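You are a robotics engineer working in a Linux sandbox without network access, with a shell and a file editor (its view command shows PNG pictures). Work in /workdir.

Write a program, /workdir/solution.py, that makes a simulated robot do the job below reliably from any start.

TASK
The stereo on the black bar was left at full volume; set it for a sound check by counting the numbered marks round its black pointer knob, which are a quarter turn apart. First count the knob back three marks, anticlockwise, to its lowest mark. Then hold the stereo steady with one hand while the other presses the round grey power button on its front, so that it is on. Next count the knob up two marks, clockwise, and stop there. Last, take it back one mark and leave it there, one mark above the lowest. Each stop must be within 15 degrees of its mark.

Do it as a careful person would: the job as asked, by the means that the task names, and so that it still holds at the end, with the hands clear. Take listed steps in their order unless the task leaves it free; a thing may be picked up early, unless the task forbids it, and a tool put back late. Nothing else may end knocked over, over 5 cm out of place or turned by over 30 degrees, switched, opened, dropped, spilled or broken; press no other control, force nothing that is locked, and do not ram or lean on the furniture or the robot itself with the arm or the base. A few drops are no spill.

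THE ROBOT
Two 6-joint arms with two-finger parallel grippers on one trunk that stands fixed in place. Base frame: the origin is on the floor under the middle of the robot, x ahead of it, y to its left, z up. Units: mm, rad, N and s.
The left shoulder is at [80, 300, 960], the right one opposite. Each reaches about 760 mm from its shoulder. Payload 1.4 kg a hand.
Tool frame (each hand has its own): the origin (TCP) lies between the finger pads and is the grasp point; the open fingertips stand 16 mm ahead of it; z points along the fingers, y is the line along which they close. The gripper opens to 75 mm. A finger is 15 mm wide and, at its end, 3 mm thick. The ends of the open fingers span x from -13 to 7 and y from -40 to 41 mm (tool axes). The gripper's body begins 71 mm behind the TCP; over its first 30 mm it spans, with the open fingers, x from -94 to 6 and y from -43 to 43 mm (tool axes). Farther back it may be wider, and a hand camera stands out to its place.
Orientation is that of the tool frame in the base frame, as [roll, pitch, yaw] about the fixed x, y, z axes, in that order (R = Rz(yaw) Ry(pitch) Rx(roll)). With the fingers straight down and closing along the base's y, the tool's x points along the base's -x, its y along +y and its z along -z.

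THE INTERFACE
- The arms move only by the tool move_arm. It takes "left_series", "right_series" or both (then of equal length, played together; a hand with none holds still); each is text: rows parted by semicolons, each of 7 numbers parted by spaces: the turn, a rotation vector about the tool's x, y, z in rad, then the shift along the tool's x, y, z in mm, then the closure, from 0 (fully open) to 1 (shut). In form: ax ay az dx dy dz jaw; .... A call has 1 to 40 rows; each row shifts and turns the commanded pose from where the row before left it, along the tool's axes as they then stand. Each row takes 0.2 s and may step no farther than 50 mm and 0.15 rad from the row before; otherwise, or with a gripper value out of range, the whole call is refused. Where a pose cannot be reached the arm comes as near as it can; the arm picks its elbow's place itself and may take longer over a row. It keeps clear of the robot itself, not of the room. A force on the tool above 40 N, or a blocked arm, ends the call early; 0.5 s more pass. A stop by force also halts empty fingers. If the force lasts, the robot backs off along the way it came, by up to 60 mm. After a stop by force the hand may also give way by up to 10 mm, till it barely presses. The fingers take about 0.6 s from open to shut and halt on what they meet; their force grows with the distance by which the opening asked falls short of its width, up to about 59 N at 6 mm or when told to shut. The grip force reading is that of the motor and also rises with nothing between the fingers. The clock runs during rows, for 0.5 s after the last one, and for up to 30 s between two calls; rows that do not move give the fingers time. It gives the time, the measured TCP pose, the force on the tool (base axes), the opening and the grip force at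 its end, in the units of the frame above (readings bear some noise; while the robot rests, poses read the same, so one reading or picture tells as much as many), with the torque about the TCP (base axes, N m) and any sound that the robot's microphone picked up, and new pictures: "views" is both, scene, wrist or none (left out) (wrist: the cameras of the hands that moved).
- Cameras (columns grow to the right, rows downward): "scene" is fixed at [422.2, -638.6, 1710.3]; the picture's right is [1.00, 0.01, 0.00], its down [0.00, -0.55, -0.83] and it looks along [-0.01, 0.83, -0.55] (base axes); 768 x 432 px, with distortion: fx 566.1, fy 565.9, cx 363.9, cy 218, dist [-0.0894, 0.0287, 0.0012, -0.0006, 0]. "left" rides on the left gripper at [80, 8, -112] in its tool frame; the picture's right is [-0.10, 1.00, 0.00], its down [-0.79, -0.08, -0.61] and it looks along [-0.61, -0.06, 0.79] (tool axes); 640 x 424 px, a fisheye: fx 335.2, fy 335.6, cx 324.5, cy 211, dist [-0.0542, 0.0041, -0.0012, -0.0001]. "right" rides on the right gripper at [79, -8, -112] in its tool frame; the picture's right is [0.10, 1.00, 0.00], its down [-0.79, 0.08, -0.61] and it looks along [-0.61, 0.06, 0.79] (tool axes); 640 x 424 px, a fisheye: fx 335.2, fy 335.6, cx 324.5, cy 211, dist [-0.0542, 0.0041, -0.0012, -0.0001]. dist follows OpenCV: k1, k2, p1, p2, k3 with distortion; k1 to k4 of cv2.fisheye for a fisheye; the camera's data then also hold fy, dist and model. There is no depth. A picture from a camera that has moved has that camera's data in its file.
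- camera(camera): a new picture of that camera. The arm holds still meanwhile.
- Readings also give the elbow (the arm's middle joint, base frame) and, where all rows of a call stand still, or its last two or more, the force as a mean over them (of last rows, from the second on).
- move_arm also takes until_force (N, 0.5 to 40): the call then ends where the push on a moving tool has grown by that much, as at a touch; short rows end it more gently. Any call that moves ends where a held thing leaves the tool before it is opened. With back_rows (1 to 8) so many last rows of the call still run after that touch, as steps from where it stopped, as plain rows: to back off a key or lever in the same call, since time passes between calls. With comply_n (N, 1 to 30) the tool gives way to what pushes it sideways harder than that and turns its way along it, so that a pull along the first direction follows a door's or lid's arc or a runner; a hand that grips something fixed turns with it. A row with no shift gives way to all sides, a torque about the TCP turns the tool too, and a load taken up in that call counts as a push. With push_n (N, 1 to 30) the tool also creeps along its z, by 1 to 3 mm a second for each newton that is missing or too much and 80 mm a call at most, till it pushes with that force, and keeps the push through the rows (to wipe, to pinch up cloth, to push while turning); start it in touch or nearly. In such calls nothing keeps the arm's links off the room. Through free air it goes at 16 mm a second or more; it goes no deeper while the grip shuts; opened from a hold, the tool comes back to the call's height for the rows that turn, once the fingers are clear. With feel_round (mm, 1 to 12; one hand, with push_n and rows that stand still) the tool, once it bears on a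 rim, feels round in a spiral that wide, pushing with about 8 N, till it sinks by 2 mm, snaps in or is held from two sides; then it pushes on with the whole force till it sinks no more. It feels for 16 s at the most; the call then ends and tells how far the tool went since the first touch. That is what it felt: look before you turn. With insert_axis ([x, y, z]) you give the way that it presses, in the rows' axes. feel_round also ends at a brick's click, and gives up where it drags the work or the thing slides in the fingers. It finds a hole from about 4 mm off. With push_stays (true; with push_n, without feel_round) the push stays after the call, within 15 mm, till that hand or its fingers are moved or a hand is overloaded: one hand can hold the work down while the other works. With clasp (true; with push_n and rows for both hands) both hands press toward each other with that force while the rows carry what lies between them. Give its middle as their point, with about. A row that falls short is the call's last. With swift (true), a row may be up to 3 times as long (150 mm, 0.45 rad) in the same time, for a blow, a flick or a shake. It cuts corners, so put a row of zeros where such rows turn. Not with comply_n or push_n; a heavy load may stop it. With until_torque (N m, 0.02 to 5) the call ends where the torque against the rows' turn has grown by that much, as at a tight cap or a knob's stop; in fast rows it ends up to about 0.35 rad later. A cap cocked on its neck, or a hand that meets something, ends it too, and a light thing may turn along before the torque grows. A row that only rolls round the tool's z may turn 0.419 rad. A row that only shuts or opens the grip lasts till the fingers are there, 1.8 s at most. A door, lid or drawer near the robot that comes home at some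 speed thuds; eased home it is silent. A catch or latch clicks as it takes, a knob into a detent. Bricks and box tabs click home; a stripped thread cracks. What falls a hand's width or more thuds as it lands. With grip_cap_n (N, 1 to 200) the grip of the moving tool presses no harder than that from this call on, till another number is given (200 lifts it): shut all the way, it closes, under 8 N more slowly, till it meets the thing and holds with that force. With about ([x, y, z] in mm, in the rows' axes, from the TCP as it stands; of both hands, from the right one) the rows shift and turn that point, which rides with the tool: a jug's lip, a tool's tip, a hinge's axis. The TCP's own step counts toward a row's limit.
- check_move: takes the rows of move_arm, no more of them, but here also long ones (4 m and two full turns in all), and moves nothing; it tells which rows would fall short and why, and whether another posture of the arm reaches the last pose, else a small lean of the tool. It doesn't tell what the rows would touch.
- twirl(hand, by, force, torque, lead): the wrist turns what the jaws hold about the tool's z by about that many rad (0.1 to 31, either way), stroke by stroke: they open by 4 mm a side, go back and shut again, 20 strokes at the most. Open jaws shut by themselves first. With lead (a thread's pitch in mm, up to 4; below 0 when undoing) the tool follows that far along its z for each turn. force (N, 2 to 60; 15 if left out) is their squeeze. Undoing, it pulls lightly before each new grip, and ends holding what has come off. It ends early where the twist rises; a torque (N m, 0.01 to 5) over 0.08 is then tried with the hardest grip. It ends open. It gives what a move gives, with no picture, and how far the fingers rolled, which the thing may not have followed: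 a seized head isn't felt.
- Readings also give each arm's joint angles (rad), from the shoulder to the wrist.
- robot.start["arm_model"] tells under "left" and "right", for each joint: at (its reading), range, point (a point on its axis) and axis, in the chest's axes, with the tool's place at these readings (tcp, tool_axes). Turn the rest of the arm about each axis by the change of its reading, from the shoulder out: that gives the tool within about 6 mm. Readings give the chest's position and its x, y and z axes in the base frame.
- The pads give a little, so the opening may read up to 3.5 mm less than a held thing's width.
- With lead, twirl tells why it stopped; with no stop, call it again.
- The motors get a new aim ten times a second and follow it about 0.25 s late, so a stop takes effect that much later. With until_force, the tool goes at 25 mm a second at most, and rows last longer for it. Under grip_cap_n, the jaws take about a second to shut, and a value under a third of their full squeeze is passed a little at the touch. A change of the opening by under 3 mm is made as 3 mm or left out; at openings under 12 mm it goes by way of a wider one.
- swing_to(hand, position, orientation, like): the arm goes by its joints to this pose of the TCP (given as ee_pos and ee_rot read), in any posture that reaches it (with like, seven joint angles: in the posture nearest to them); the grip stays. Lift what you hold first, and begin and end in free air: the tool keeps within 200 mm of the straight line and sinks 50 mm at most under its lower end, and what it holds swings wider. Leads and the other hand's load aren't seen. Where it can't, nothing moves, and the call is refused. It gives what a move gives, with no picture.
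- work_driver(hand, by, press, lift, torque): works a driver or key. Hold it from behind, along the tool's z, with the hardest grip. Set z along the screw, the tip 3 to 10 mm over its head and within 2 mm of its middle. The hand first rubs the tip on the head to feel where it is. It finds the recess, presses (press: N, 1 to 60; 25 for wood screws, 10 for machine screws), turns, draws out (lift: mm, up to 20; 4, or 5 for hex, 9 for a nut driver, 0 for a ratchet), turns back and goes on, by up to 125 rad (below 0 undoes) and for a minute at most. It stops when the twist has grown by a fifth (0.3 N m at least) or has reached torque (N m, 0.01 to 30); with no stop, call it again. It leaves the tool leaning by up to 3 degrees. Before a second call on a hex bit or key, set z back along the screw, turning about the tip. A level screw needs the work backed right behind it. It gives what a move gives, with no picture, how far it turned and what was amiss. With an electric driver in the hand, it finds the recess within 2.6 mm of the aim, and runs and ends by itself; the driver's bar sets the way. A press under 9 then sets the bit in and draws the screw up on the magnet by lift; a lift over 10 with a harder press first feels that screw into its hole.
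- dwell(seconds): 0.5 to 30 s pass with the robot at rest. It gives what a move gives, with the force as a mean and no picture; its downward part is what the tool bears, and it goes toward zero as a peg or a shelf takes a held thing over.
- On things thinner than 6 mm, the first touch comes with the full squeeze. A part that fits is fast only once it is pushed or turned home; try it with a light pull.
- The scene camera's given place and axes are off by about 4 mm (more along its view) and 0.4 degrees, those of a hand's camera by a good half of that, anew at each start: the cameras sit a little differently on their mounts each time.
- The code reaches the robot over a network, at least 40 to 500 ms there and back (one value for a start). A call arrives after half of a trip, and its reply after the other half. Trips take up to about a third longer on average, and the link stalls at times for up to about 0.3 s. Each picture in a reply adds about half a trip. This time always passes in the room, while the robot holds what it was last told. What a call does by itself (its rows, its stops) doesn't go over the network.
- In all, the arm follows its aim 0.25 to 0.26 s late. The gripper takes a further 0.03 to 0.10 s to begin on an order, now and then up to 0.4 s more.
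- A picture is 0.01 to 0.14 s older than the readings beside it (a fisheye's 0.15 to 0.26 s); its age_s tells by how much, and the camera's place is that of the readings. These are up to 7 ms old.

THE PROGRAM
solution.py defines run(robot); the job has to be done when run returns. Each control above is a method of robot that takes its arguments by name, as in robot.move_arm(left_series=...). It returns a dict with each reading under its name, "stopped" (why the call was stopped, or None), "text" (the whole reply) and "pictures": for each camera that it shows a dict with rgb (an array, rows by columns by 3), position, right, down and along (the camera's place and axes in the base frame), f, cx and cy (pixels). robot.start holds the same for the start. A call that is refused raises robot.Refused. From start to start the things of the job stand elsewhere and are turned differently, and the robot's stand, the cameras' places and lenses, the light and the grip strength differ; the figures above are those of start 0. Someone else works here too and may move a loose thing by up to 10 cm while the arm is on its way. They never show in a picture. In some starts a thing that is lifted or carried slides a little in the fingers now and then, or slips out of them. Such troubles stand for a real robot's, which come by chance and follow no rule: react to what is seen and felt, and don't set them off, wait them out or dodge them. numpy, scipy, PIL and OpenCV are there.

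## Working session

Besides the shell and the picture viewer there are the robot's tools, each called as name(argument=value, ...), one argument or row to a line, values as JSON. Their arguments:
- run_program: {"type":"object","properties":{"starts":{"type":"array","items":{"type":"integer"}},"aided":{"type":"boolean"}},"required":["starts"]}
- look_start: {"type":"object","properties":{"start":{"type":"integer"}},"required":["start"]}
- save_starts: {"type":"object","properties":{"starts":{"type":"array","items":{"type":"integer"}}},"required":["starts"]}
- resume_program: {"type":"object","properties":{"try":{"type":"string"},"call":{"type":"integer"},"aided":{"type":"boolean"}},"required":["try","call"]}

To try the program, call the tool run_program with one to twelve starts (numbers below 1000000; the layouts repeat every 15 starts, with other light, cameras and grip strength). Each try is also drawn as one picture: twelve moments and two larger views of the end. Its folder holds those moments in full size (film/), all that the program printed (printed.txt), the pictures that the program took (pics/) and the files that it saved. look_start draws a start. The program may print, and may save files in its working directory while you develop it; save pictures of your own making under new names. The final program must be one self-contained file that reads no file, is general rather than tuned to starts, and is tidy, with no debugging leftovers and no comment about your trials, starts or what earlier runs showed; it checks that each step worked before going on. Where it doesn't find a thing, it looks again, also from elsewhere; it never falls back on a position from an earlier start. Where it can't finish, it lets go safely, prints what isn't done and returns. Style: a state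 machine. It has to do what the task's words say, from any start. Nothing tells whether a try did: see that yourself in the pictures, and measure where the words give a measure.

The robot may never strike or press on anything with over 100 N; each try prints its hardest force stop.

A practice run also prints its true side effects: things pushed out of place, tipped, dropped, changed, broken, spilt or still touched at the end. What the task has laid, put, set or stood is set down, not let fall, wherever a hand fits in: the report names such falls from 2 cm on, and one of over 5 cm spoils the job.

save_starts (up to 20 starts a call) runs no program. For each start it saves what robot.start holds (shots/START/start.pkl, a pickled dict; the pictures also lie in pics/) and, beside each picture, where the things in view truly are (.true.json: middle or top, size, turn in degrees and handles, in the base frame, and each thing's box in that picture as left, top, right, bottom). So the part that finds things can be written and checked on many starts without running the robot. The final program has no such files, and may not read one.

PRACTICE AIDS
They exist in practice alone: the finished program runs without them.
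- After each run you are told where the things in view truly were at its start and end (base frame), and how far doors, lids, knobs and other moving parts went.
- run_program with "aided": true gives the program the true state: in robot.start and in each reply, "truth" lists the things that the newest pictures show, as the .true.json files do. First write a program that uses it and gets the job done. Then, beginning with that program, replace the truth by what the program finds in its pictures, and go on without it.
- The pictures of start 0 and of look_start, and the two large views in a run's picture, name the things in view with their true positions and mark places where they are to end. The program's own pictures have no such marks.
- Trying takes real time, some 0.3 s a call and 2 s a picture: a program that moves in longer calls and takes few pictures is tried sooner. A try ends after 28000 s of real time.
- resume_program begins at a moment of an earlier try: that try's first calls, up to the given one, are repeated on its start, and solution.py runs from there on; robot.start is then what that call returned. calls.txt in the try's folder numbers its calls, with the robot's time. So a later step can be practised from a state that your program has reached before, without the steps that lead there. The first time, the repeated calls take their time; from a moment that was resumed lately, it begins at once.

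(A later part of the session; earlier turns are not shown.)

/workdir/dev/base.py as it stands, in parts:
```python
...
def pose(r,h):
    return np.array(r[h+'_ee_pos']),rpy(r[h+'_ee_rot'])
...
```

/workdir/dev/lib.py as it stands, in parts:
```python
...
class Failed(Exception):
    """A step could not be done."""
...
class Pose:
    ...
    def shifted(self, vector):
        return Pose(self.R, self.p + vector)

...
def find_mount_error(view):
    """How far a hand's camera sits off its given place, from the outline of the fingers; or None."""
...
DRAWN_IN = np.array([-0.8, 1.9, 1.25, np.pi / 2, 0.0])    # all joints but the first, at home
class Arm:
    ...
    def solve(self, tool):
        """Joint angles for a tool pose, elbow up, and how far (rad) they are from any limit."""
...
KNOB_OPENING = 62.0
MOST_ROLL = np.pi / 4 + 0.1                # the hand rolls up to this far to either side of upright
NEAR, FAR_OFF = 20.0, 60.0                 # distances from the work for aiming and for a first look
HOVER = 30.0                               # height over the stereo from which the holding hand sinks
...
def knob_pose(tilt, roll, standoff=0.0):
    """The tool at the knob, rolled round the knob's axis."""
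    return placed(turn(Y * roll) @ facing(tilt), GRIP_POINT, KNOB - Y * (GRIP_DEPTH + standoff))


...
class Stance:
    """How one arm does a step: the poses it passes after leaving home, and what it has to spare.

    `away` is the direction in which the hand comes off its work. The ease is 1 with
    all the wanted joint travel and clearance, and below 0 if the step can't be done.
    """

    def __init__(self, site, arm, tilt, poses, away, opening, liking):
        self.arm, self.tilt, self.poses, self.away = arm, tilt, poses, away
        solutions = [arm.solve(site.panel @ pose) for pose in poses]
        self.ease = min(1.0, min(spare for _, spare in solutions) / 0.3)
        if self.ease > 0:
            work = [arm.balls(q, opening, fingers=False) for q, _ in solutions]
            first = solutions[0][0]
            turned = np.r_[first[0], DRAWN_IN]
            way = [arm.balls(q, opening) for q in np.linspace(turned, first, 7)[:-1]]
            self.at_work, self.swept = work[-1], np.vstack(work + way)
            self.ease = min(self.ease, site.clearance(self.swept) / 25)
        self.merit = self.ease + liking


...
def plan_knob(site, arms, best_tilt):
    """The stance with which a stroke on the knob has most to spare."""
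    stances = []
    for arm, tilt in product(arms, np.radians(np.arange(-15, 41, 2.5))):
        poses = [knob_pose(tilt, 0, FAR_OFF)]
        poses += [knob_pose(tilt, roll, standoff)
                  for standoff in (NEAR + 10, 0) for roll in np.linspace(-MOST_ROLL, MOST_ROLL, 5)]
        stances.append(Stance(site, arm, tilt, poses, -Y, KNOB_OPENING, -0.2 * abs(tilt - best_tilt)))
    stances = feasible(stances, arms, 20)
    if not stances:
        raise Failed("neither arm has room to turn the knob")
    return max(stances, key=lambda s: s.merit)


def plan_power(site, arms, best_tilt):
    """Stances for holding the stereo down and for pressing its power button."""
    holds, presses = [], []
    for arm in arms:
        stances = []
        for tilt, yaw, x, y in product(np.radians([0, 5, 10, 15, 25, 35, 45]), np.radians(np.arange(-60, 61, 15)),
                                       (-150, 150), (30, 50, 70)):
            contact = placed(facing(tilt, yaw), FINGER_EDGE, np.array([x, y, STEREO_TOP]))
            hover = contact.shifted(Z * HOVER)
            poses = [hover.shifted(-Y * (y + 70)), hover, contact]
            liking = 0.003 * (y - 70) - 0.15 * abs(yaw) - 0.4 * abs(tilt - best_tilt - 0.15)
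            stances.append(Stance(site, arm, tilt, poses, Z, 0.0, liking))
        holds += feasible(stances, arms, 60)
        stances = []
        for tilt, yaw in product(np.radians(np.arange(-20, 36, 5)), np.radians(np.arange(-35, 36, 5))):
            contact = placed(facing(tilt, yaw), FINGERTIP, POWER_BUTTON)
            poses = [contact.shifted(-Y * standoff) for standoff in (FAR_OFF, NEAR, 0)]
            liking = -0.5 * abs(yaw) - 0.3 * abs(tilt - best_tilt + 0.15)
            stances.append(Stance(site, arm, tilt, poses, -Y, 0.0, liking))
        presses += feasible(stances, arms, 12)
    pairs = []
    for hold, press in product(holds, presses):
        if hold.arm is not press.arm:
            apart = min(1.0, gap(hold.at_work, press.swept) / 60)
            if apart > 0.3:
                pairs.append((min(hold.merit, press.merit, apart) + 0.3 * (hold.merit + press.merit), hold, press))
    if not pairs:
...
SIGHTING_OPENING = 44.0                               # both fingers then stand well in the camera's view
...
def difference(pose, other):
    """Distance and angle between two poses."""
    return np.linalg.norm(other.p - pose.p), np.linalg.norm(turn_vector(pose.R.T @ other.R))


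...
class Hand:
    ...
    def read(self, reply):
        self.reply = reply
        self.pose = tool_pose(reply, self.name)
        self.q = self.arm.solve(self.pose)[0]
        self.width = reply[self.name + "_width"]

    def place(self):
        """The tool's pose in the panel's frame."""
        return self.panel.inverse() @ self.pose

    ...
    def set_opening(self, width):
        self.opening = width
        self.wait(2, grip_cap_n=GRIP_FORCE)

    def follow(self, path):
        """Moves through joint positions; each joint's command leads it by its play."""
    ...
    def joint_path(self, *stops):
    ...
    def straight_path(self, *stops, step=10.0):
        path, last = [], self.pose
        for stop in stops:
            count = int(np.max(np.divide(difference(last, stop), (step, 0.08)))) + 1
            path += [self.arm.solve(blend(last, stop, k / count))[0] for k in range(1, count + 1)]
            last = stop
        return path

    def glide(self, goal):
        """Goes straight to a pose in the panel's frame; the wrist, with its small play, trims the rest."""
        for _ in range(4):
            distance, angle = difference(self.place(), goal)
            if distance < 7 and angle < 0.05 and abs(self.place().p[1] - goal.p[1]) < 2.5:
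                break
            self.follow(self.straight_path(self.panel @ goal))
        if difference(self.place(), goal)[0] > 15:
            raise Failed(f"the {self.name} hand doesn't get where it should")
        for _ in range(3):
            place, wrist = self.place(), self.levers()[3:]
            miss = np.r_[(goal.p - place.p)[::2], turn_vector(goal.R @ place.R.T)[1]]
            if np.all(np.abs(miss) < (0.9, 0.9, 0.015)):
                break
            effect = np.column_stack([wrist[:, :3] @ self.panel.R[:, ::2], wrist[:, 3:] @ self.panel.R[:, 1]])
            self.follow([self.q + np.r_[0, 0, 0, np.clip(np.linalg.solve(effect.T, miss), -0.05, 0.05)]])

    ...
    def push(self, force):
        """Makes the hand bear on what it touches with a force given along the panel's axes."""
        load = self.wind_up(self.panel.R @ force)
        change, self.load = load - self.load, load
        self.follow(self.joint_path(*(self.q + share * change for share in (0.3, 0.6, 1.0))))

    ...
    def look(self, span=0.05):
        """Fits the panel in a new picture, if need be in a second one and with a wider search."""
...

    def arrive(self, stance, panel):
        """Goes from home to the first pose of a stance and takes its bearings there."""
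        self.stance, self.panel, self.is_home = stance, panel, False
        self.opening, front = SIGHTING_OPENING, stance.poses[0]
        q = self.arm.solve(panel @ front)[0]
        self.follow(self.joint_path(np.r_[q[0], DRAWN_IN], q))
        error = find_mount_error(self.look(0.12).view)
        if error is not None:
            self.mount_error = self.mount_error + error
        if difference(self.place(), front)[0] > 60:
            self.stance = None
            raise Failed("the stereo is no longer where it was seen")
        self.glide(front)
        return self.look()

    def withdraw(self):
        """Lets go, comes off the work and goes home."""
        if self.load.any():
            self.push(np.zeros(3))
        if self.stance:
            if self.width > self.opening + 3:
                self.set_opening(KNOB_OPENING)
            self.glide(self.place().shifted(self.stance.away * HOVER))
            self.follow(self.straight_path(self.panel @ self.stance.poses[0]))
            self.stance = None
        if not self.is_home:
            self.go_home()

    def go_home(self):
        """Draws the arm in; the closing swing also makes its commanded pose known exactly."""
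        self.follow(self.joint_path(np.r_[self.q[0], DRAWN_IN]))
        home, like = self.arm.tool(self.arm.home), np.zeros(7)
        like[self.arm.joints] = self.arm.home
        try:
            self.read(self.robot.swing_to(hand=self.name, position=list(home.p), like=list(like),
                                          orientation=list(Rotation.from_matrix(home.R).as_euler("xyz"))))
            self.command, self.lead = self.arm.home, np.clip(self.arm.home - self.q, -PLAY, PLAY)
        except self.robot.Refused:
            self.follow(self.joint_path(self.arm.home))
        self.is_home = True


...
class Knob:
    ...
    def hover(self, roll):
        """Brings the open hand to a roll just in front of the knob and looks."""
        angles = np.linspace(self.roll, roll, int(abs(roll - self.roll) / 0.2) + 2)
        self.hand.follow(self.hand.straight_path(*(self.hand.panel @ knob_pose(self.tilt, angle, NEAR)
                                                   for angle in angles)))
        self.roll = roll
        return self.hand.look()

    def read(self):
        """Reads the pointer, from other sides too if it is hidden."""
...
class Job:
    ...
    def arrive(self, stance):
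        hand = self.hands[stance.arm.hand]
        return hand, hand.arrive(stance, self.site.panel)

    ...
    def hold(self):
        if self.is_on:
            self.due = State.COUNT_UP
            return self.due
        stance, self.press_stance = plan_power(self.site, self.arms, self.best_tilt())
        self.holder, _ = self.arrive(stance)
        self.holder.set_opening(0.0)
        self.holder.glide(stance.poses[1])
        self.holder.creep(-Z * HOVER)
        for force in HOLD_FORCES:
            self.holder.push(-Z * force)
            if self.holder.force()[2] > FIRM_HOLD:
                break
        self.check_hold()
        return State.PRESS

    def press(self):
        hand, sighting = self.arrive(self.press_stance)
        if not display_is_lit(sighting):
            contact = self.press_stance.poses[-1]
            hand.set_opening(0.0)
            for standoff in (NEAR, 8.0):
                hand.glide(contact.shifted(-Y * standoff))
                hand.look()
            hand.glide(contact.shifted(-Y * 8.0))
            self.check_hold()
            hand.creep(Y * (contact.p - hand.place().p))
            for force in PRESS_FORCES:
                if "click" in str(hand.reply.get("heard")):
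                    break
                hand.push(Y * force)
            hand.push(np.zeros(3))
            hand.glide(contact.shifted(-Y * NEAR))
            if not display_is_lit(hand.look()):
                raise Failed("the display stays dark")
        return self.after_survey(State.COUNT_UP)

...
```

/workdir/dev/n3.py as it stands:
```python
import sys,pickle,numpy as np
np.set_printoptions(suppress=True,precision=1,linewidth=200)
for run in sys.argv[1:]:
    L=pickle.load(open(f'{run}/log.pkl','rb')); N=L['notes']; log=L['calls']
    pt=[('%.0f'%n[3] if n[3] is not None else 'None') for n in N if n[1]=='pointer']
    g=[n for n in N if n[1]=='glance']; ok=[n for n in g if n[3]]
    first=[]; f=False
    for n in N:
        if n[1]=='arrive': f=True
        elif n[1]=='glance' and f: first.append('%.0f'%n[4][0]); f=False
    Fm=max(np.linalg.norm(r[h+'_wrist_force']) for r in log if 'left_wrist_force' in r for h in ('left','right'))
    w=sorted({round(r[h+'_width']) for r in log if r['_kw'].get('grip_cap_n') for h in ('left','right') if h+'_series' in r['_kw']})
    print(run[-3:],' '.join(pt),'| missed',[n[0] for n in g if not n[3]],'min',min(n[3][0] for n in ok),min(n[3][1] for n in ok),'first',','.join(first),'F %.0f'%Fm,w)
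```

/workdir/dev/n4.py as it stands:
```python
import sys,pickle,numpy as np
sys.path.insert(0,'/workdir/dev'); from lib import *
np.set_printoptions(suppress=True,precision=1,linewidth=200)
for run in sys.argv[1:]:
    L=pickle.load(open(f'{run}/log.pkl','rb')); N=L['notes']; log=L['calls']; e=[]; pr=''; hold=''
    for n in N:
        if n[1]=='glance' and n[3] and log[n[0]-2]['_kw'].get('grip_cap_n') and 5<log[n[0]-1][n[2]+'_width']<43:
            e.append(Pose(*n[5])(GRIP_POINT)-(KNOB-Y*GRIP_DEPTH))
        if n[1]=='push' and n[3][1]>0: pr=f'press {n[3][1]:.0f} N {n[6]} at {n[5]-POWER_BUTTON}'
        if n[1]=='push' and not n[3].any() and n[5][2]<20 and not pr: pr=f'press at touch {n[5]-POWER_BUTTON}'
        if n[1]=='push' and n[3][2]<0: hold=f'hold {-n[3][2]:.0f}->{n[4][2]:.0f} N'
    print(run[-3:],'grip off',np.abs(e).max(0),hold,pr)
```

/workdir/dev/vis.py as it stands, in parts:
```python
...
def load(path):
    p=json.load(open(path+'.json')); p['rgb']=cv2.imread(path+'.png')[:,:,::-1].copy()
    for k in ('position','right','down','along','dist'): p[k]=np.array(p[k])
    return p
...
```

View /workdir/dev/m0.png

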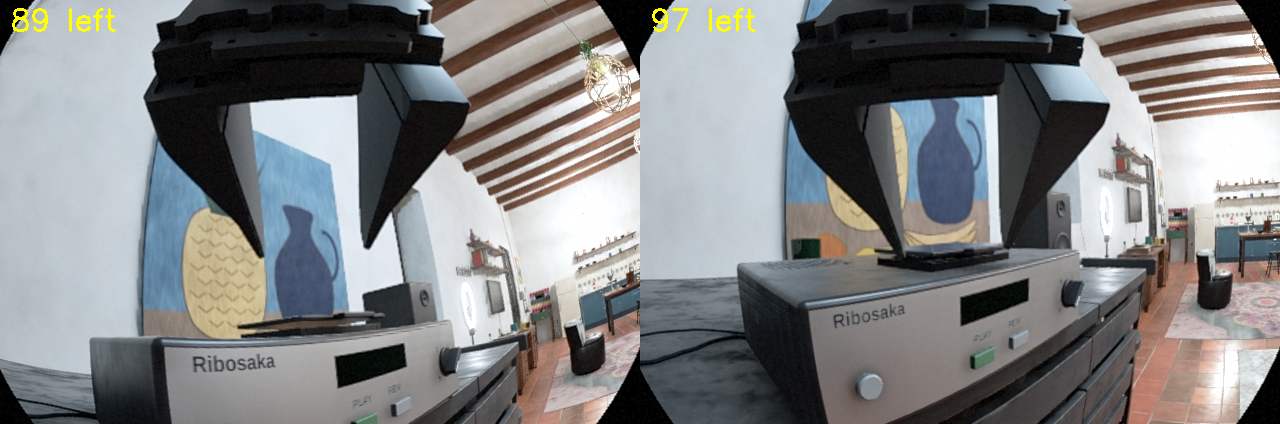

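```bash
cd /workdir && python - <<'EOF'
p='src/40_plan.py'; s=open(p).read()
s=s.replace('''    """How one arm does a step: the poses it passes after leaving home, and what it has to spare.

    `away` is the direction in which the hand comes off its work. The ease is 1 with
    all the wanted joint travel and clearance, and below 0 if the step can't be done.
    """

    def __init__(self, site, arm, tilt, poses, away, opening, liking):
        self.arm, self.tilt, self.poses, self.away = arm, tilt, poses, away
        solutions = [arm.solve(site.panel @ pose) for pose in poses]
''','''    """How one arm does a step, and what it has to spare.

    From home the hand passes the poses of `way_in` to those of its `work`, which it leaves
    in the direction `away`. The ease is 1 with all the wanted joint travel and clearance,
    and below 0 if the step can't be done.
    """

    def __init__(self, site, arm, tilt, way_in, work, away, opening, liking):
        self.arm, self.tilt, self.way_in, self.work, self.away = arm, tilt, way_in, work, away
        solutions = [arm.solve(site.panel @ pose) for pose in way_in + work]
''')
s=s.replace('''            work = [arm.balls(q, opening, fingers=False) for q, _ in solutions]
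            first = solutions[0][0]
            turned = np.r_[first[0], DRAWN_IN]
            way = [arm.balls(q, opening) for q in np.linspace(turned, first, 7)[:-1]]
            self.at_work, self.swept = work[-1], np.vstack(work + way)
''','''            first = solutions[0][0]
            balls = [arm.balls(q, opening) for q in np.linspace(np.r_[first[0], DRAWN_IN], first, 7)[:-1]]
            balls += [arm.balls(q, opening, fingers=False) for q, _ in solutions]
            self.at_work, self.swept = balls[-1], np.vstack(balls)
''')
s=s.replace('''        poses = [knob_pose(tilt, 0, FAR_OFF)]
        poses += [knob_pose(tilt, roll, standoff)
                  for standoff in (NEAR + 10, 0) for roll in np.linspace(-MOST_ROLL, MOST_ROLL, 5)]
        stances.append(Stance(site, arm, tilt, poses, -Y, KNOB_OPENING, -0.2 * abs(tilt - best_tilt)))
''','''        work = [knob_pose(tilt, roll, standoff)
                for standoff in (NEAR + 10, 0) for roll in np.linspace(-MOST_ROLL, MOST_ROLL, 5)]
        liking = -0.2 * abs(tilt - best_tilt)
        stances.append(Stance(site, arm, tilt, [knob_pose(tilt, 0, FAR_OFF)], work, -Y, KNOB_OPENING, liking))
''')
s=s.replace('''            poses = [hover.shifted(-Y * (y + 70)), hover, contact]
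''','''            front = hover.shifted(-Y * (y + 70))
            lookout = front.shifted(-Z * 90 * max(0.6 - tilt, 0))    # low enough to have the panel in view
''')
s=s.replace("Stance(site, arm, tilt, poses, Z, 0.0, liking)","Stance(site, arm, tilt, [lookout, front], [hover, contact], Z, 0.0, liking)")
s=s.replace('''            poses = [contact.shifted(-Y * standoff) for standoff in (FAR_OFF, NEAR, 0)]
''','''            front, near = contact.shifted(-Y * FAR_OFF), contact.shifted(-Y * NEAR)
''')
s=s.replace("Stance(site, arm, tilt, poses, -Y, 0.0, liking)","Stance(site, arm, tilt, [front], [near, contact], -Y, 0.0, liking)")
open(p,'w').write(s)

p='src/50_hand.py'; s=open(p).read()
s=s.replace("goal.p[1]) < 2.5","goal.p[1]) < 1.8")
a=s.index("    def arrive(self"); b=s.index("    def go_home(self")
s=s[:a]+'''    def arrive(self, stance, panel):
        """Goes from home along a stance's way in and takes its bearings at the first pose."""
        self.panel, self.is_home = panel, False
        self.opening, lookout = SIGHTING_OPENING, stance.way_in[0]
        q = self.arm.solve(panel @ lookout)[0]
        self.follow(self.joint_path(np.r_[q[0], DRAWN_IN], q))
        error = find_mount_error(self.look(0.12).view)
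        if error is not None:
            self.mount_error = self.mount_error + error
        if difference(self.place(), lookout)[0] > 60:
            raise Failed("the stereo is no longer where it was seen")
        self.glide(lookout)
        sighting = self.look()
        self.stance = stance
        self.follow(self.straight_path(*(self.panel @ pose for pose in stance.way_in[1:])))
        return sighting

    def withdraw(self):
        """Lets go, comes off the work and goes home."""
        if self.load.any():
            self.push(np.zeros(3))
        if self.stance:
            if self.width > self.opening + 3:
                self.set_opening(KNOB_OPENING)
            self.glide(self.place().shifted(self.stance.away * HOVER))
            self.follow(self.straight_path(*(self.panel @ pose for pose in self.stance.way_in[::-1])))
            self.stance = None
        if not self.is_home:
            self.go_home()

'''+s[b:]
open(p,'w').write(s)

p='src/60_job.py'; s=open(p).read()
s=s.replace("self.holder.glide(stance.poses[1])","self.holder.glide(stance.work[0])").replace("self.press_stance.poses[-1]","self.press_stance.work[-1]")
open(p,'w').write(s)
for p in ('dev/dbg.py','dev/t39.py'):
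    s=open(p).read().replace('.poses[-1]','.work[-1]'); open(p,'w').write(s)
EOF
bash dev/mk.sh dev/dbg.py; grep -n "poses\[" dev/lib.py; cd dev; python t39.py
```

```text
736:            pace = np.max([difference(*pair) for pair in zip(poses, poses[1:])], axis=0) / (25, 0.08)
0 r 1.00 t15 | l 1.00 t35 | 1.00 t10 yaw -0 | shifted 30: [1. 1. 1.] infeasible 0
1 r 1.00 t20 | r 0.97 t0 | 1.00 t15 yaw -0 | shifted 30: [1.   0.35 1.  ] infeasible 0
2 r 1.00 t25 | r 1.00 t15 | 1.00 t15 yaw -0 | shifted 30: [1.   0.98 1.  ] infeasible 0
3 r 1.00 t25 | r 1.00 t10 | 1.00 t15 yaw -0 | shifted 30: [1. 1. 1.] infeasible 0
4 r 1.00 t25 | r 1.00 t5 | 1.00 t15 yaw -0 | shifted 30: [1.   0.99 1.  ] infeasible 0
5 r 1.00 t25 | r 1.00 t15 | 1.00 t15 yaw -0 | shifted 30: [1. 1. 1.] infeasible 0
6 l 1.00 t22 | r 1.00 t25 | 1.00 t-15 yaw 15 | shifted 30: [1.   1.   0.58] infeasible 0
7 r 0.93 t10 | r 1.00 t25 | 1.00 t25 yaw -0 | shifted 30: [0.8 1.  1. ] infeasible 0
8 l 1.00 t22 | r 1.00 t25 | 1.00 t-15 yaw 15 | shifted 30: [1.   1.   0.55] infeasible 0
9 r 1.00 t0 | l 1.00 t35 | 1.00 t10 yaw -0 | shifted 30: [1. 1. 1.] infeasible 0
10 r 1.00 t25 | r 1.00 t25 | 1.00 t15 yaw -0 | shifted 30: [1. 1. 1.] infeasible 0
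11 l 1.00 t7 | r 1.00 t25 | 1.00 t-15 yaw 5 | shifted 30: [1.   0.97 0.43] infeasible 0
12 r 0.94 t28 | r 1.00 t25 | 1.00 t30 yaw -0 | shifted 30: [0.82 1.   1.  ] infeasible 0
13 r 1.00 t25 | r 1.00 t25 | 1.00 t15 yaw -0 | shifted 30: [1. 1. 1.] infeasible 0
14 r 1.00 t25 | r 1.00 t25 | 1.00 t20 yaw -0 | shifted 30: [1.   1.   0.98] infeasible 0
```

```bash
cd /workdir; ls; cat dev/build.sh dev/mk.sh; wc -l src/*.py solution.py; cat src/10_head.py src/60_job.py
```

```text
dev
pics
runs
shots
solution.py
src
src_v2
start0
#!/bin/bash
cd /workdir; cat src/[0-9]*.py > dev/lib.py
#!/bin/bash
cd /workdir; bash dev/build.sh; cat dev/lib.py "$@" dev/logwrap.py > solution.py
    90 src/10_head.py
   242 src/20_vision.py
    61 src/22_fingers.py
    29 src/25_bar.py
    87 src/30_arm.py
   130 src/40_plan.py
   197 src/50_hand.py
   230 src/60_job.py
  1112 solution.py
  2178 total
"""Sets a stereo for a sound check: volume down, power on, two marks up, one back.

The stereo's front panel is found with a model of its edges. Its frame has
x to the right along the front, y into the stereo and z up, with the origin
in the middle of the front. Knob angles are clockwise from straight up, as
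seen from the front. Lengths are in mm.
"""
from enum import Enum
from itertools import chain, product

import cv2
import numpy as np
from scipy.ndimage import map_coordinates, maximum_filter
from scipy.optimize import least_squares
from scipy.spatial.transform import Rotation

HANDS = ("left", "right")
X, Y, Z = np.eye(3)
FULL_OPENING = 75.0
WORKSPACE_MIDDLE, WORKSPACE_HALF = (600, 0, 1050), (450, 650, 350)

# The stereo, in the frame of its panel. Rectangles are left, right, bottom, top.
PANEL = (-194.4, 194.2, -51.3, 47.0)
DISPLAY = (-64.5, 44.5, 10.3, 35.7)
PLAY_KEY = (-54.5, -25.5, -33.6, -20.2)
KEY_HEIGHT = 6.0
POWER_BUTTON = np.array([-160.0, -6.5, -12.0])
KNOB = np.array([145.0, 0.0, -2.0])
KNOB_RADIUS, KNOB_DISC_HEIGHT = 19.5, 4.7
RIDGE_HEIGHT, RIDGE_WIDTH = 20.7, 8.0
STEREO_TOP, STEREO_FOOT = 54.0, -62.0
BAR_DEPTH = 220.0    # room allowed for the bar in front of the stereo where its edge isn't seen
MARKS = np.radians([-135.0, -45.0, 45.0, 135.0])


class Failed(Exception):
    """A step could not be done."""


# ---------------------------------------------------------------- geometry

def turn(vector):
    return Rotation.from_rotvec(vector).as_matrix()


def turn_vector(matrix):
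    return Rotation.from_matrix(matrix).as_rotvec()


def unit(vector):
    return vector / np.linalg.norm(vector, axis=-1, keepdims=True)


def wrap(angle):
    return (angle + np.pi) % (2 * np.pi) - np.pi


def square_up(columns):
    left, _, right = np.linalg.svd(np.column_stack(columns))
    return left @ right


class Pose:
    """A rigid transform."""

    def __init__(self, R=np.eye(3), p=np.zeros(3)):
        self.R, self.p = R, np.asarray(p, float)

    def __matmul__(self, other):
        return Pose(self.R @ other.R, self.R @ other.p + self.p)

    def __call__(self, points):
        return np.asarray(points) @ self.R.T + self.p

    def inverse(self):
        return Pose(self.R.T, -self.R.T @ self.p)

    def shifted(self, vector):
        return Pose(self.R, self.p + vector)

    def turned(self, vector, about):
        R = turn(vector)
        return Pose(R @ self.R, about + R @ (self.p - about))


def tool_pose(reading, hand):
    R = Rotation.from_euler("xyz", reading[hand + "_ee_rot"]).as_matrix()
    return Pose(R, reading[hand + "_ee_pos"])


# ----------------------------------------------------------------- the job

AIMS = MARKS + np.radians([2, 0, 0, -2])    # the outer marks are end stops, which are not to be forced
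ON_MARK = np.radians(6.0)                   # a stop that is farther from its aim is put right
HOLD_FORCES = (12, 15, 18, 21)
FIRM_HOLD, LEAST_HOLD = 10.0, 6.0
PRESS_FORCES = (2, 4, 6, 9, 12, 16, 20, 25)
BEST_TILTS = (0.45, 0.15, 0.7)              # after a failure the hand comes and looks from another angle
MOST_FAILURES = 6


class Knob:
    """Turns the knob from mark to mark with one hand."""

    def __init__(self, hand, pointer):
        self.hand, self.pointer = hand, pointer
        self.stance, self.tilt, self.roll = hand.stance, hand.stance.tilt, 0.0
        hand.set_opening(KNOB_OPENING)

    def hover(self, roll):
        """Brings the open hand to a roll just in front of the knob and looks."""
        angles = np.linspace(self.roll, roll, int(abs(roll - self.roll) / 0.2) + 2)
        self.hand.follow(self.hand.straight_path(*(self.hand.panel @ knob_pose(self.tilt, angle, NEAR)
                                                   for angle in angles)))
        self.roll = roll
        return self.hand.look()

    def read(self):
        """Reads the pointer, from other sides too if it is hidden."""
        for roll in (self.roll, 0.0, -np.pi / 4, np.pi / 4):
            angle = read_pointer(self.hover(roll), self.pointer)
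            if angle is not None:
                self.pointer = angle
                return
        raise Failed("the knob's pointer can't be seen")

    def count_to(self, mark):
        """Takes the pointer to a mark, with one stroke for each mark on the way."""
        for _ in range(7):
            self.read()
            way = AIMS[mark] - self.pointer
            if abs(way) < ON_MARK:
                return
            steps = [step for step in AIMS - self.pointer if np.pi / 8 < step * np.sign(way) < abs(way)]
            self.stroke(min(steps, key=abs, default=way))
        raise Failed("the knob doesn't follow the hand")

    def stroke(self, angle):
        """Grips the ridge by its sides or its ends, turns it by up to a quarter turn and lets go."""
        hand = self.hand
        rolls = self.pointer + np.pi / 2 * np.arange(-2, 3)
        first = min(rolls[np.abs(rolls) <= MOST_ROLL], key=lambda roll: abs(roll + angle))
        last = np.clip(first + angle, -MOST_ROLL, MOST_ROLL)

        # The panel's apparent place changes with the roll, so it is taken at both ends beforehand.
        if abs(last - self.roll) > 0.15:
            self.hover(last)
        at_last = hand.panel
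        self.hover(first)
        drift = at_last @ hand.panel.inverse()

        for standoff in (NEAR / 2, 0.0):
            hand.glide(knob_pose(self.tilt, first, standoff))
            hand.look()
        hand.glide(knob_pose(self.tilt, first))
        hand.set_opening(0.0)
        if min(abs(hand.width - RIDGE_WIDTH), abs(hand.width - 2 * KNOB_RADIUS)) > 5:
            raise Failed("the fingers didn't close on the knob's ridge")
        hand.look()

        held, panel, angle = hand.place(), hand.panel, last - first
        hand.panel, self.roll = drift @ panel, last
        self.pointer += angle
        hand.follow(hand.straight_path(*(blend(panel, hand.panel, share) @ held.turned(Y * angle * share, KNOB)
                                         for share in np.linspace(0, 1, 9)[1:])))
        hand.set_opening(KNOB_OPENING)
        if hand.width < KNOB_OPENING - 5:
            raise Failed("the fingers didn't let go of the knob")


class State(Enum):
    SURVEY = "finding the stereo"
    COUNT_DOWN = "counting the knob back to its lowest mark"
    HOLD = "holding the stereo steady"
    PRESS = "switching the stereo on"
    COUNT_UP = "counting the knob up two marks"
    TAKE_BACK = "taking the knob back one mark"
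    CHECK = "checking the result with the hands clear"
    GIVE_UP = "letting go"
    DONE = "done"


STEPS = (State.COUNT_DOWN, State.HOLD, State.PRESS, State.COUNT_UP, State.TAKE_BACK, State.CHECK)


class Job:
    """The state machine. A state does its step, checks it and gives the next state.

    SURVEY clears the hands, finds the stereo and goes on with the step that is `due`.
    It comes between the steps that use different hands, and after every failure.
    """

    def __init__(self, robot):
        self.robot = robot
        self.hands = {name: Hand(robot, name) for name in HANDS}
        self.arms = [hand.arm for hand in self.hands.values()]
        self.due, self.failures = State.COUNT_DOWN, 0
        self.site = self.knob = self.holder = self.press_stance = None
        self.is_on = False

    def run(self):
        state = State.SURVEY
        while state is not State.DONE:
            try:
                state = getattr(self, state.name.lower())()
            except (Failed, self.robot.Refused) as trouble:
                print(f"Trouble while {state.value}: {trouble}.")
                self.failures += 1
                state = State.SURVEY if self.failures < MOST_FAILURES else State.GIVE_UP

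    def after_survey(self, step):
        self.due = step
        return State.SURVEY

    def best_tilt(self):
        return BEST_TILTS[self.failures % len(BEST_TILTS)]

    def hands_in_leaving_order(self):
        """A hand at the front leaves before the one that holds the stereo down."""
        return sorted(self.hands.values(), key=lambda hand: (hand.is_home, hand is self.holder))

    def arrive(self, stance):
        hand = self.hands[stance.arm.hand]
        return hand, hand.arrive(stance, self.site.panel)

    def count_to(self, mark):
        if not self.knob or self.knob.hand.stance is not self.knob.stance:
            hand, _ = self.arrive(plan_knob(self.site, self.arms, self.best_tilt()))
            self.knob = Knob(hand, self.knob.pointer if self.knob else MARKS[-1])
        self.knob.count_to(mark)

    def check_hold(self):
        hand = self.holder
        hand.wait(3)
        if hand.force()[2] < LEAST_HOLD or hand.place()(FINGER_EDGE)[2] < STEREO_TOP - 40:
            raise Failed("the hand doesn't bear on the stereo's top")

    # The states.

    def survey(self):
        for hand in self.hands_in_leaving_order():
            hand.withdraw()
        scene = View(self.robot.camera(camera="scene")["pictures"]["scene"])
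        views = chain([scene], (hand.photograph() for hand in self.hands.values()))
        sighting = next(filter(None, (MODEL.search(view, self.site and self.site.panel) for view in views)), None)
        if not sighting:
            raise Failed("no camera shows the stereo's front")
        self.is_on, panel = display_is_lit(sighting), sighting.upright_panel()
        # The first fit is the better one while nothing has changed, as the display was still dark.
        if not self.site or self.failures or difference(self.site.panel, panel)[0] > 30:
            self.site = Site(panel, find_bar_edge(scene, panel) or (Y, -BAR_DEPTH))
        return self.due

    def count_down(self):
        self.count_to(0)
        return self.after_survey(State.HOLD)

    def hold(self):
        if self.is_on:
            self.due = State.COUNT_UP
            return self.due
        stance, self.press_stance = plan_power(self.site, self.arms, self.best_tilt())
        self.holder, _ = self.arrive(stance)
        self.holder.set_opening(0.0)
        self.holder.glide(stance.work[0])
        self.holder.creep(-Z * HOVER)
        for force in HOLD_FORCES:
            self.holder.push(-Z * force)
            if self.holder.force()[2] > FIRM_HOLD:
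                break
        self.check_hold()
        return State.PRESS

    def press(self):
        hand, sighting = self.arrive(self.press_stance)
        if not display_is_lit(sighting):
            contact = self.press_stance.work[-1]
            hand.set_opening(0.0)
            for standoff in (NEAR, 8.0):
                hand.glide(contact.shifted(-Y * standoff))
                hand.look()
            hand.glide(contact.shifted(-Y * 8.0))
            self.check_hold()
            hand.creep(Y * (contact.p - hand.place().p))
            for force in PRESS_FORCES:
                if "click" in str(hand.reply.get("heard")):
                    break
                hand.push(Y * force)
            hand.push(np.zeros(3))
            hand.glide(contact.shifted(-Y * NEAR))
            if not display_is_lit(hand.look()):
                raise Failed("the display stays dark")
        return self.after_survey(State.COUNT_UP)

    def count_up(self):
        self.count_to(2)
        self.robot.dwell(seconds=1.0)
        self.due = State.TAKE_BACK
        return self.due

    def take_back(self):
        self.count_to(1)
        return self.after_survey(State.CHECK)

    def check(self):
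        print("Done." if self.is_on else "Not done: the stereo is no longer on.")
        return State.DONE

    def give_up(self):
        for hand in self.hands_in_leaving_order():
            try:
                hand.withdraw()
            except (Failed, self.robot.Refused) as trouble:
                print(f"The {hand.name} hand is not clear: {trouble}.")
        print("Not done: " + "; ".join(step.value for step in STEPS[STEPS.index(self.due):]) + ".")
        return State.DONE


def run(robot):
    Job(robot).run()
```

run_program(
  starts=[151,153,154,157,162,159],
)

```text
start 151: the program ran to its end; ended at 330 s after 200 calls; force stops 0; side effects: none; picture: runs/016_start151/film.png
truly, at the start (base frame, mm): stereo volume knob middle [657.0, -76.0, 1095.0], turned to 270.0 degrees (shut 0.0, open 270.0); stereo middle [775.0, 86.0, 1097.0], turned -83.0 degrees; stereo power button middle [622.0, 227.0, 1085.0], slid to -0.0 (shut 0.0, open 3.0); stereo play button middle [637.0, 108.0, 1070.0], slid to -0.0 (shut 0.0, open 3.0); stereo rewind button middle [645.0, 49.0, 1070.0], slid to -0.0 (shut 0.0, open 3.0)
truly, at the end (base frame, mm): stereo volume knob middle [657.0, -76.0, 1095.0], turned to 90.4 degrees (shut 0.0, open 270.0); stereo middle [775.0, 86.0, 1097.0], turned -83.0 degrees; stereo power button middle [622.0, 227.0, 1085.0], slid to -0.0 (shut 0.0, open 3.0)
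truly, parts that move: stereo volume knob turns from 0 (shut) to 270 (open) degrees: 270 at the start, 2.7 to 270 on the way, 90.4 at the end; stereo power button slides from 0 (shut) to 3 (open) mm: -0 at the start, -0 to 1.6 on the way, -0 at the end; stereo play button slides from 0 (shut) to 3 (open) mm: -0 at the start, -0 to -0 on the way, -0 at the end; stereo rewind button slides from 0 (shut) to 3 (open) mm: -0 at the start, -0 to -0 on the way, -0 at the end; stereo tape lid turns from 0 (shut) to 100 (open) degrees: -0 at the start, -0 to -0 on the way, -0 at the end
Done.

start 153: the program ran to its end; ended at 365 s after 200 calls; force stops 0; side effects: none; picture: runs/016_start153/film.png
truly, at the start (base frame, mm): stereo volume knob middle [624.0, -262.0, 1095.0], turned to 270.0 degrees (shut 0.0, open 270.0); stereo middle [754.0, -110.0, 1097.0], turned -87.0 degrees; stereo power button middle [612.0, 43.0, 1085.0], slid to -0.0 (shut 0.0, open 3.0); stereo rewind button middle [621.0, -137.0, 1070.0], slid to -0.0 (shut 0.0, open 3.0); stereo play button middle [618.0, -77.0, 1070.0], slid to -0.0 (shut 0.0, open 3.0); loudspeaker middle [720.0, 450.0, 1135.0], turned -90.0 degrees
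truly, at the end (base frame, mm): stereo volume knob middle [624.0, -262.0, 1095.0], turned to 89.5 degrees (shut 0.0, open 270.0); stereo middle [754.0, -110.0, 1097.0], turned -87.0 degrees; stereo power button middle [612.0, 43.0, 1085.0], slid to -0.0 (shut 0.0, open 3.0); stereo rewind button middle [621.0, -137.0, 1070.0], slid to -0.0 (shut 0.0, open 3.0)
truly, parts that move: stereo volume knob turns from 0 (shut) to 270 (open) degrees: 270 at the start, 2 to 270 on the way, 89.5 at the end; stereo power button slides from 0 (shut) to 3 (open) mm: -0 at the start, -0 to 2.3 on the way, -0 at the end; stereo rewind button slides from 0 (shut) to 3 (open) mm: -0 at the start, -0 to -0 on the way, -0 at the end; stereo play button slides from 0 (shut) to 3 (open) mm: -0 at the start, -0 to -0 on the way, -0 at the end; stereo tape lid turns from 0 (shut) to 100 (open) degrees: -0 at the start, -0 to -0 on the way, -0 at the end
Done.

start 154: the program ran to its end; ended at 372 s after 188 calls; force stops 0; side effects: none; picture: runs/016_start154/film.png
truly, at the start (base frame, mm): stereo volume knob middle [621.0, -126.0, 1095.0], turned to 270.0 degrees (shut 0.0, open 270.0); stereo middle [741.0, 34.0, 1097.0], turned -83.0 degrees; stereo power button middle [589.0, 177.0, 1085.0], slid to -0.0 (shut 0.0, open 3.0); stereo play button middle [603.0, 58.0, 1070.0], slid to -0.0 (shut 0.0, open 3.0); stereo rewind button middle [611.0, -2.0, 1070.0], slid to -0.0 (shut 0.0, open 3.0); loudspeaker middle [670.0, 500.0, 1135.0], turned -90.0 degrees
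truly, at the end (base frame, mm): stereo volume knob middle [621.0, -126.0, 1095.0], turned to 90.3 degrees (shut 0.0, open 270.0); stereo middle [741.0, 34.0, 1097.0], turned -83.0 degrees; stereo power button middle [589.0, 177.0, 1085.0], slid to -0.0 (shut 0.0, open 3.0)
truly, parts that move: stereo volume knob turns from 0 (shut) to 270 (open) degrees: 270 at the start, 2.4 to 270 on the way, 90.3 at the end; stereo power button slides from 0 (shut) to 3 (open) mm: -0 at the start, -0 to 1.7 on the way, -0 at the end; stereo play button slides from 0 (shut) to 3 (open) mm: -0 at the start, -0 to -0 on the way, -0 at the end; stereo rewind button slides from 0 (shut) to 3 (open) mm: -0 at the start, -0 to -0 on the way, -0 at the end; stereo tape lid turns from 0 (shut) to 100 (open) degrees: -0 at the start, -0 to -0 on the way, -0 at the end
Done.

start 157: the program ran to its end; ended at 335 s after 168 calls; force stops 0; side effects: none; picture: runs/016_start157/film.png
truly, at the start (base frame, mm): stereo volume knob middle [483.0, -106.0, 1095.0], turned to 270.0 degrees (shut 0.0, open 270.0); stereo middle [629.0, 31.0, 1097.0], turned -93.0 degrees; stereo power button middle [504.0, 198.0, 1085.0], slid to -0.0 (shut 0.0, open 3.0); loudspeaker middle [470.0, 500.0, 1135.0], turned -90.0 degrees; stereo play button middle [498.0, 78.0, 1070.0], slid to -0.0 (shut 0.0, open 3.0); stereo rewind button middle [494.0, 18.0, 1070.0], slid to -0.0 (shut 0.0, open 3.0); round speaker middle [460.0, 500.0, 1305.0], turned -40.0 degrees; stereo tape lid middle [574.0, 34.0, 1167.0], turned to -0.0 degrees (shut 0.0, open 100.0); speaker lead middle [712.0, 358.0, 1039.0]; loudspeaker middle [649.0, -550.0, 1152.0], turned -90.0 degrees
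truly, at the end (base frame, mm): stereo volume knob middle [483.0, -106.0, 1095.0], turned to 90.1 degrees (shut 0.0, open 270.0); stereo middle [629.0, 31.0, 1097.0], turned -93.0 degrees; stereo power button middle [504.0, 198.0, 1085.0], slid to -0.0 (shut 0.0, open 3.0); loudspeaker middle [470.0, 500.0, 1135.0], turned -90.0 degrees; stereo play button middle [498.0, 78.0, 1070.0], slid to -0.0 (shut 0.0, open 3.0); round speaker middle [460.0, 500.0, 1305.0], turned -40.0 degrees; stereo rewind button middle [494.0, 18.0, 1070.0], slid to -0.0 (shut 0.0, open 3.0); stereo tape lid middle [574.0, 34.0, 1167.0], turned to -0.0 degrees (shut 0.0, open 100.0)
truly, parts that move: stereo volume knob turns from 0 (shut) to 270 (open) degrees: 270 at the start, 0.2 to 270 on the way, 90.1 at the end; stereo power button slides from 0 (shut) to 3 (open) mm: -0 at the start, -0 to 1.4 on the way, -0 at the end; stereo play button slides from 0 (shut) to 3 (open) mm: -0 at the start, -0 to -0 on the way, -0 at the end; stereo rewind button slides from 0 (shut) to 3 (open) mm: -0 at the start, -0 to -0 on the way, -0 at the end; stereo tape lid turns from 0 (shut) to 100 (open) degrees: -0 at the start, -0 to -0 on the way, -0 at the end
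Done.

start 162: the program ran to its end; ended at 397 s after 180 calls; force stops 0; side effects: none; picture: runs/016_start162/film.png
truly, at the start (base frame, mm): stereo volume knob middle [517.0, -196.0, 1095.0], turned to 270.0 degrees (shut 0.0, open 270.0); stereo middle [669.0, -66.0, 1097.0], turned -96.0 degrees; stereo power button middle [553.0, 107.0, 1085.0], slid to -0.0 (shut 0.0, open 3.0); loudspeaker middle [470.0, 400.0, 1135.0], turned -90.0 degrees; round speaker middle [460.0, 400.0, 1305.0], turned -40.0 degrees; stereo play button middle [540.0, -12.0, 1070.0], slid to -0.0 (shut 0.0, open 3.0); stereo rewind button middle [534.0, -72.0, 1070.0], slid to -0.0 (shut 0.0, open 3.0); speaker lead middle [714.0, 251.0, 1039.0]; stereo cord middle [723.0, 399.0, 1043.0]
truly, at the end (base frame, mm): stereo volume knob middle [517.0, -196.0, 1095.0], turned to 91.0 degrees (shut 0.0, open 270.0); stereo middle [669.0, -66.0, 1097.0], turned -96.0 degrees; stereo power button middle [553.0, 107.0, 1085.0], slid to -0.0 (shut 0.0, open 3.0); loudspeaker middle [470.0, 400.0, 1135.0], turned -90.0 degrees; round speaker middle [460.0, 400.0, 1305.0], turned -40.0 degrees; stereo play button middle [540.0, -12.0, 1070.0], slid to -0.0 (shut 0.0, open 3.0)
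truly, parts that move: stereo volume knob turns from 0 (shut) to 270 (open) degrees: 270 at the start, 1.6 to 270 on the way, 91 at the end; stereo power button slides from 0 (shut) to 3 (open) mm: -0 at the start, -0 to 3 on the way, -0 at the end; stereo play button slides from 0 (shut) to 3 (open) mm: -0 at the start, -0 to -0 on the way, -0 at the end; stereo rewind button slides from 0 (shut) to 3 (open) mm: -0 at the start, -0 to -0 on the way, -0 at the end; stereo tape lid turns from 0 (shut) to 100 (open) degrees: -0 at the start, -0 to -0 on the way, -0 at the end
Done.

start 159: the program ran to its end; ended at 399 s after 203 calls; force stops 0; side effects: none; picture: runs/016_start159/film.png
truly, at the start (base frame, mm): stereo volume knob middle [673.0, 52.0, 1095.0], turned to 270.0 degrees (shut 0.0, open 270.0); stereo middle [663.0, 252.0, 1097.0], turned -44.0 degrees; stereo power button middle [455.0, 266.0, 1085.0], slid to -0.0 (shut 0.0, open 3.0); stereo play button middle [542.0, 183.0, 1070.0], slid to -0.0 (shut 0.0, open 3.0); stereo rewind button middle [585.0, 141.0, 1070.0], slid to -0.0 (shut 0.0, open 3.0); enamel cup middle [599.0, 448.0, 655.0], turned 41.0 degrees; bar gate door middle [449.0, 331.0, 494.0], turned to 0.0 degrees (shut 0.0, open 88.0); stereo tape lid middle [625.0, 212.0, 1167.0], turned to -0.0 degrees (shut 0.0, open 100.0); loudspeaker middle [262.0, 615.0, 1135.0], turned -45.0 degrees
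truly, at the end (base frame, mm): stereo volume knob middle [673.0, 52.0, 1095.0], turned to 90.6 degrees (shut 0.0, open 270.0); stereo middle [663.0, 252.0, 1097.0], turned -44.0 degrees; stereo power button middle [455.0, 266.0, 1085.0], slid to -0.0 (shut 0.0, open 3.0); stereo play button middle [542.0, 183.0, 1070.0], slid to -0.0 (shut 0.0, open 3.0); loudspeaker middle [262.0, 615.0, 1135.0], turned -45.0 degrees; round speaker middle [255.0, 608.0, 1305.0], turned 5.0 degrees; stereo rewind button middle [585.0, 141.0, 1070.0], slid to -0.0 (shut 0.0, open 3.0); stereo tape lid middle [625.0, 212.0, 1167.0], turned to -0.0 degrees (shut 0.0, open 100.0); stereo cord middle [369.0, 684.0, 1044.0]
truly, parts that move: stereo volume knob turns from 0 (shut) to 270 (open) degrees: 270 at the start, 2.8 to 270 on the way, 90.6 at the end; stereo power button slides from 0 (shut) to 3 (open) mm: -0 at the start, -0 to 1.2 on the way, -0 at the end; stereo play button slides from 0 (shut) to 3 (open) mm: -0 at the start, -0 to -0 on the way, -0 at the end; stereo rewind button slides from 0 (shut) to 3 (open) mm: -0 at the start, -0 to -0 on the way, -0 at the end; bar gate door turns from 0 (shut) to 88 (open) degrees: 0 at the start, 0 to 0 on the way, 0 at the end; stereo tape lid turns from 0 (shut) to 100 (open) degrees: -0 at the start, -0 to -0 on the way, -0 at the end
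Done.
```

View /workdir/runs/016_start151/film.png

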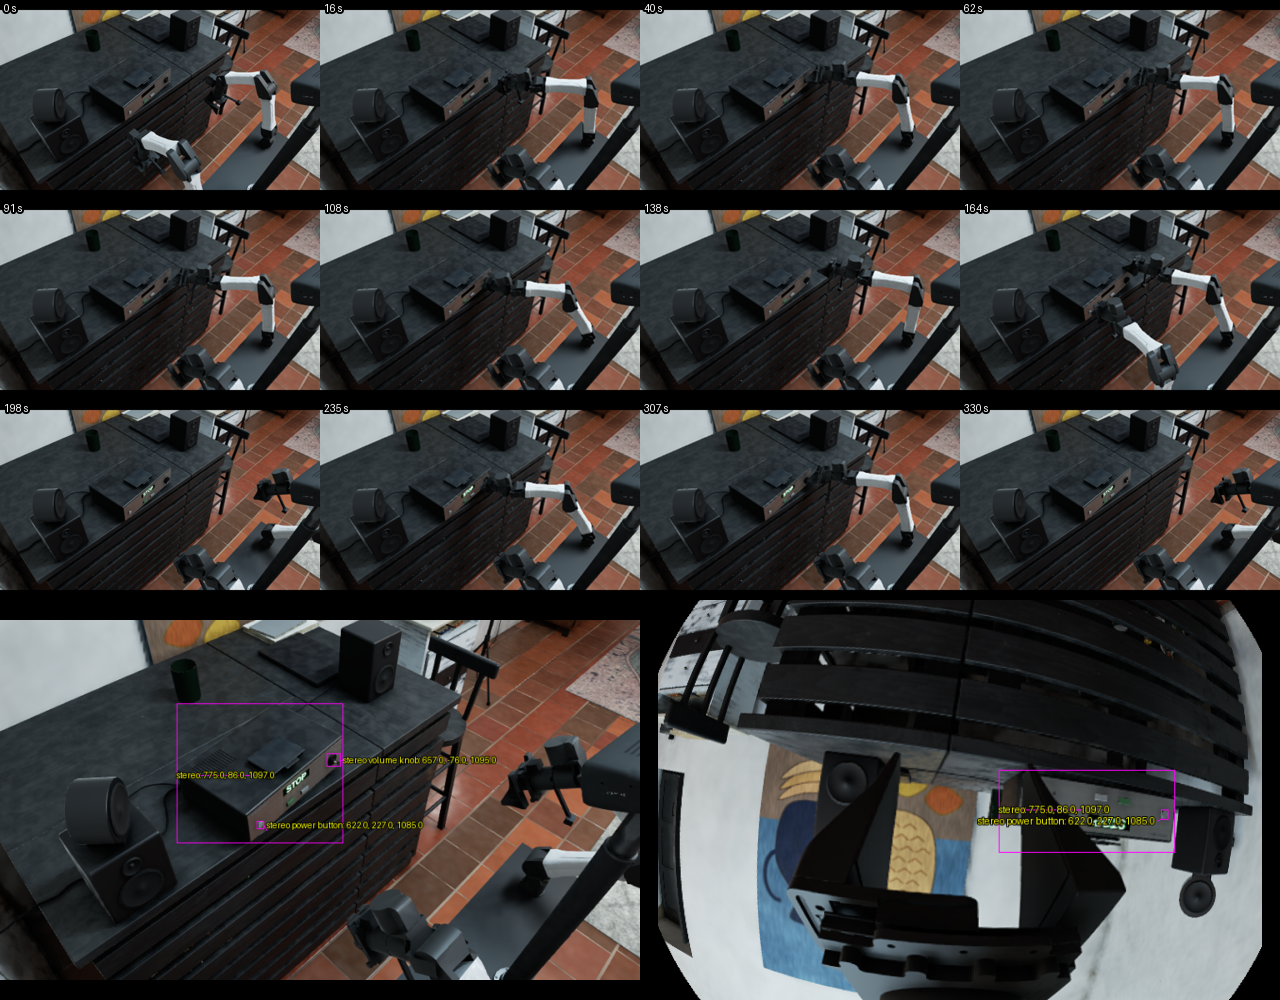

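```bash
cd /workdir/dev; python3 n4.py 016_start151 016_start153 016_start154 016_start157 016_start162 016_start159 2>&1 | tail -50; python3 n3.py 016_start151 016_start153 016_start154 016_start157 016_start162 016_start159 2>&1 | tail -30
```

```text
Traceback (most recent call last):
  File "/workdir/dev/n4.py", line 5, in <module>
    L=pickle.load(open(f'{run}/log.pkl','rb')); N=L['notes']; log=L['calls']; e=[]; pr=''; hold=''
                  ~~~~^^^^^^^^^^^^^^^^^^^^^^^
FileNotFoundError: [Errno 2] No such file or directory: '016_start151/log.pkl'
Traceback (most recent call last):
  File "/workdir/dev/n3.py", line 4, in <module>
    L=pickle.load(open(f'{run}/log.pkl','rb')); N=L['notes']; log=L['calls']
                  ~~~~^^^^^^^^^^^^^^^^^^^^^^^
FileNotFoundError: [Errno 2] No such file or directory: '016_start151/log.pkl'
```

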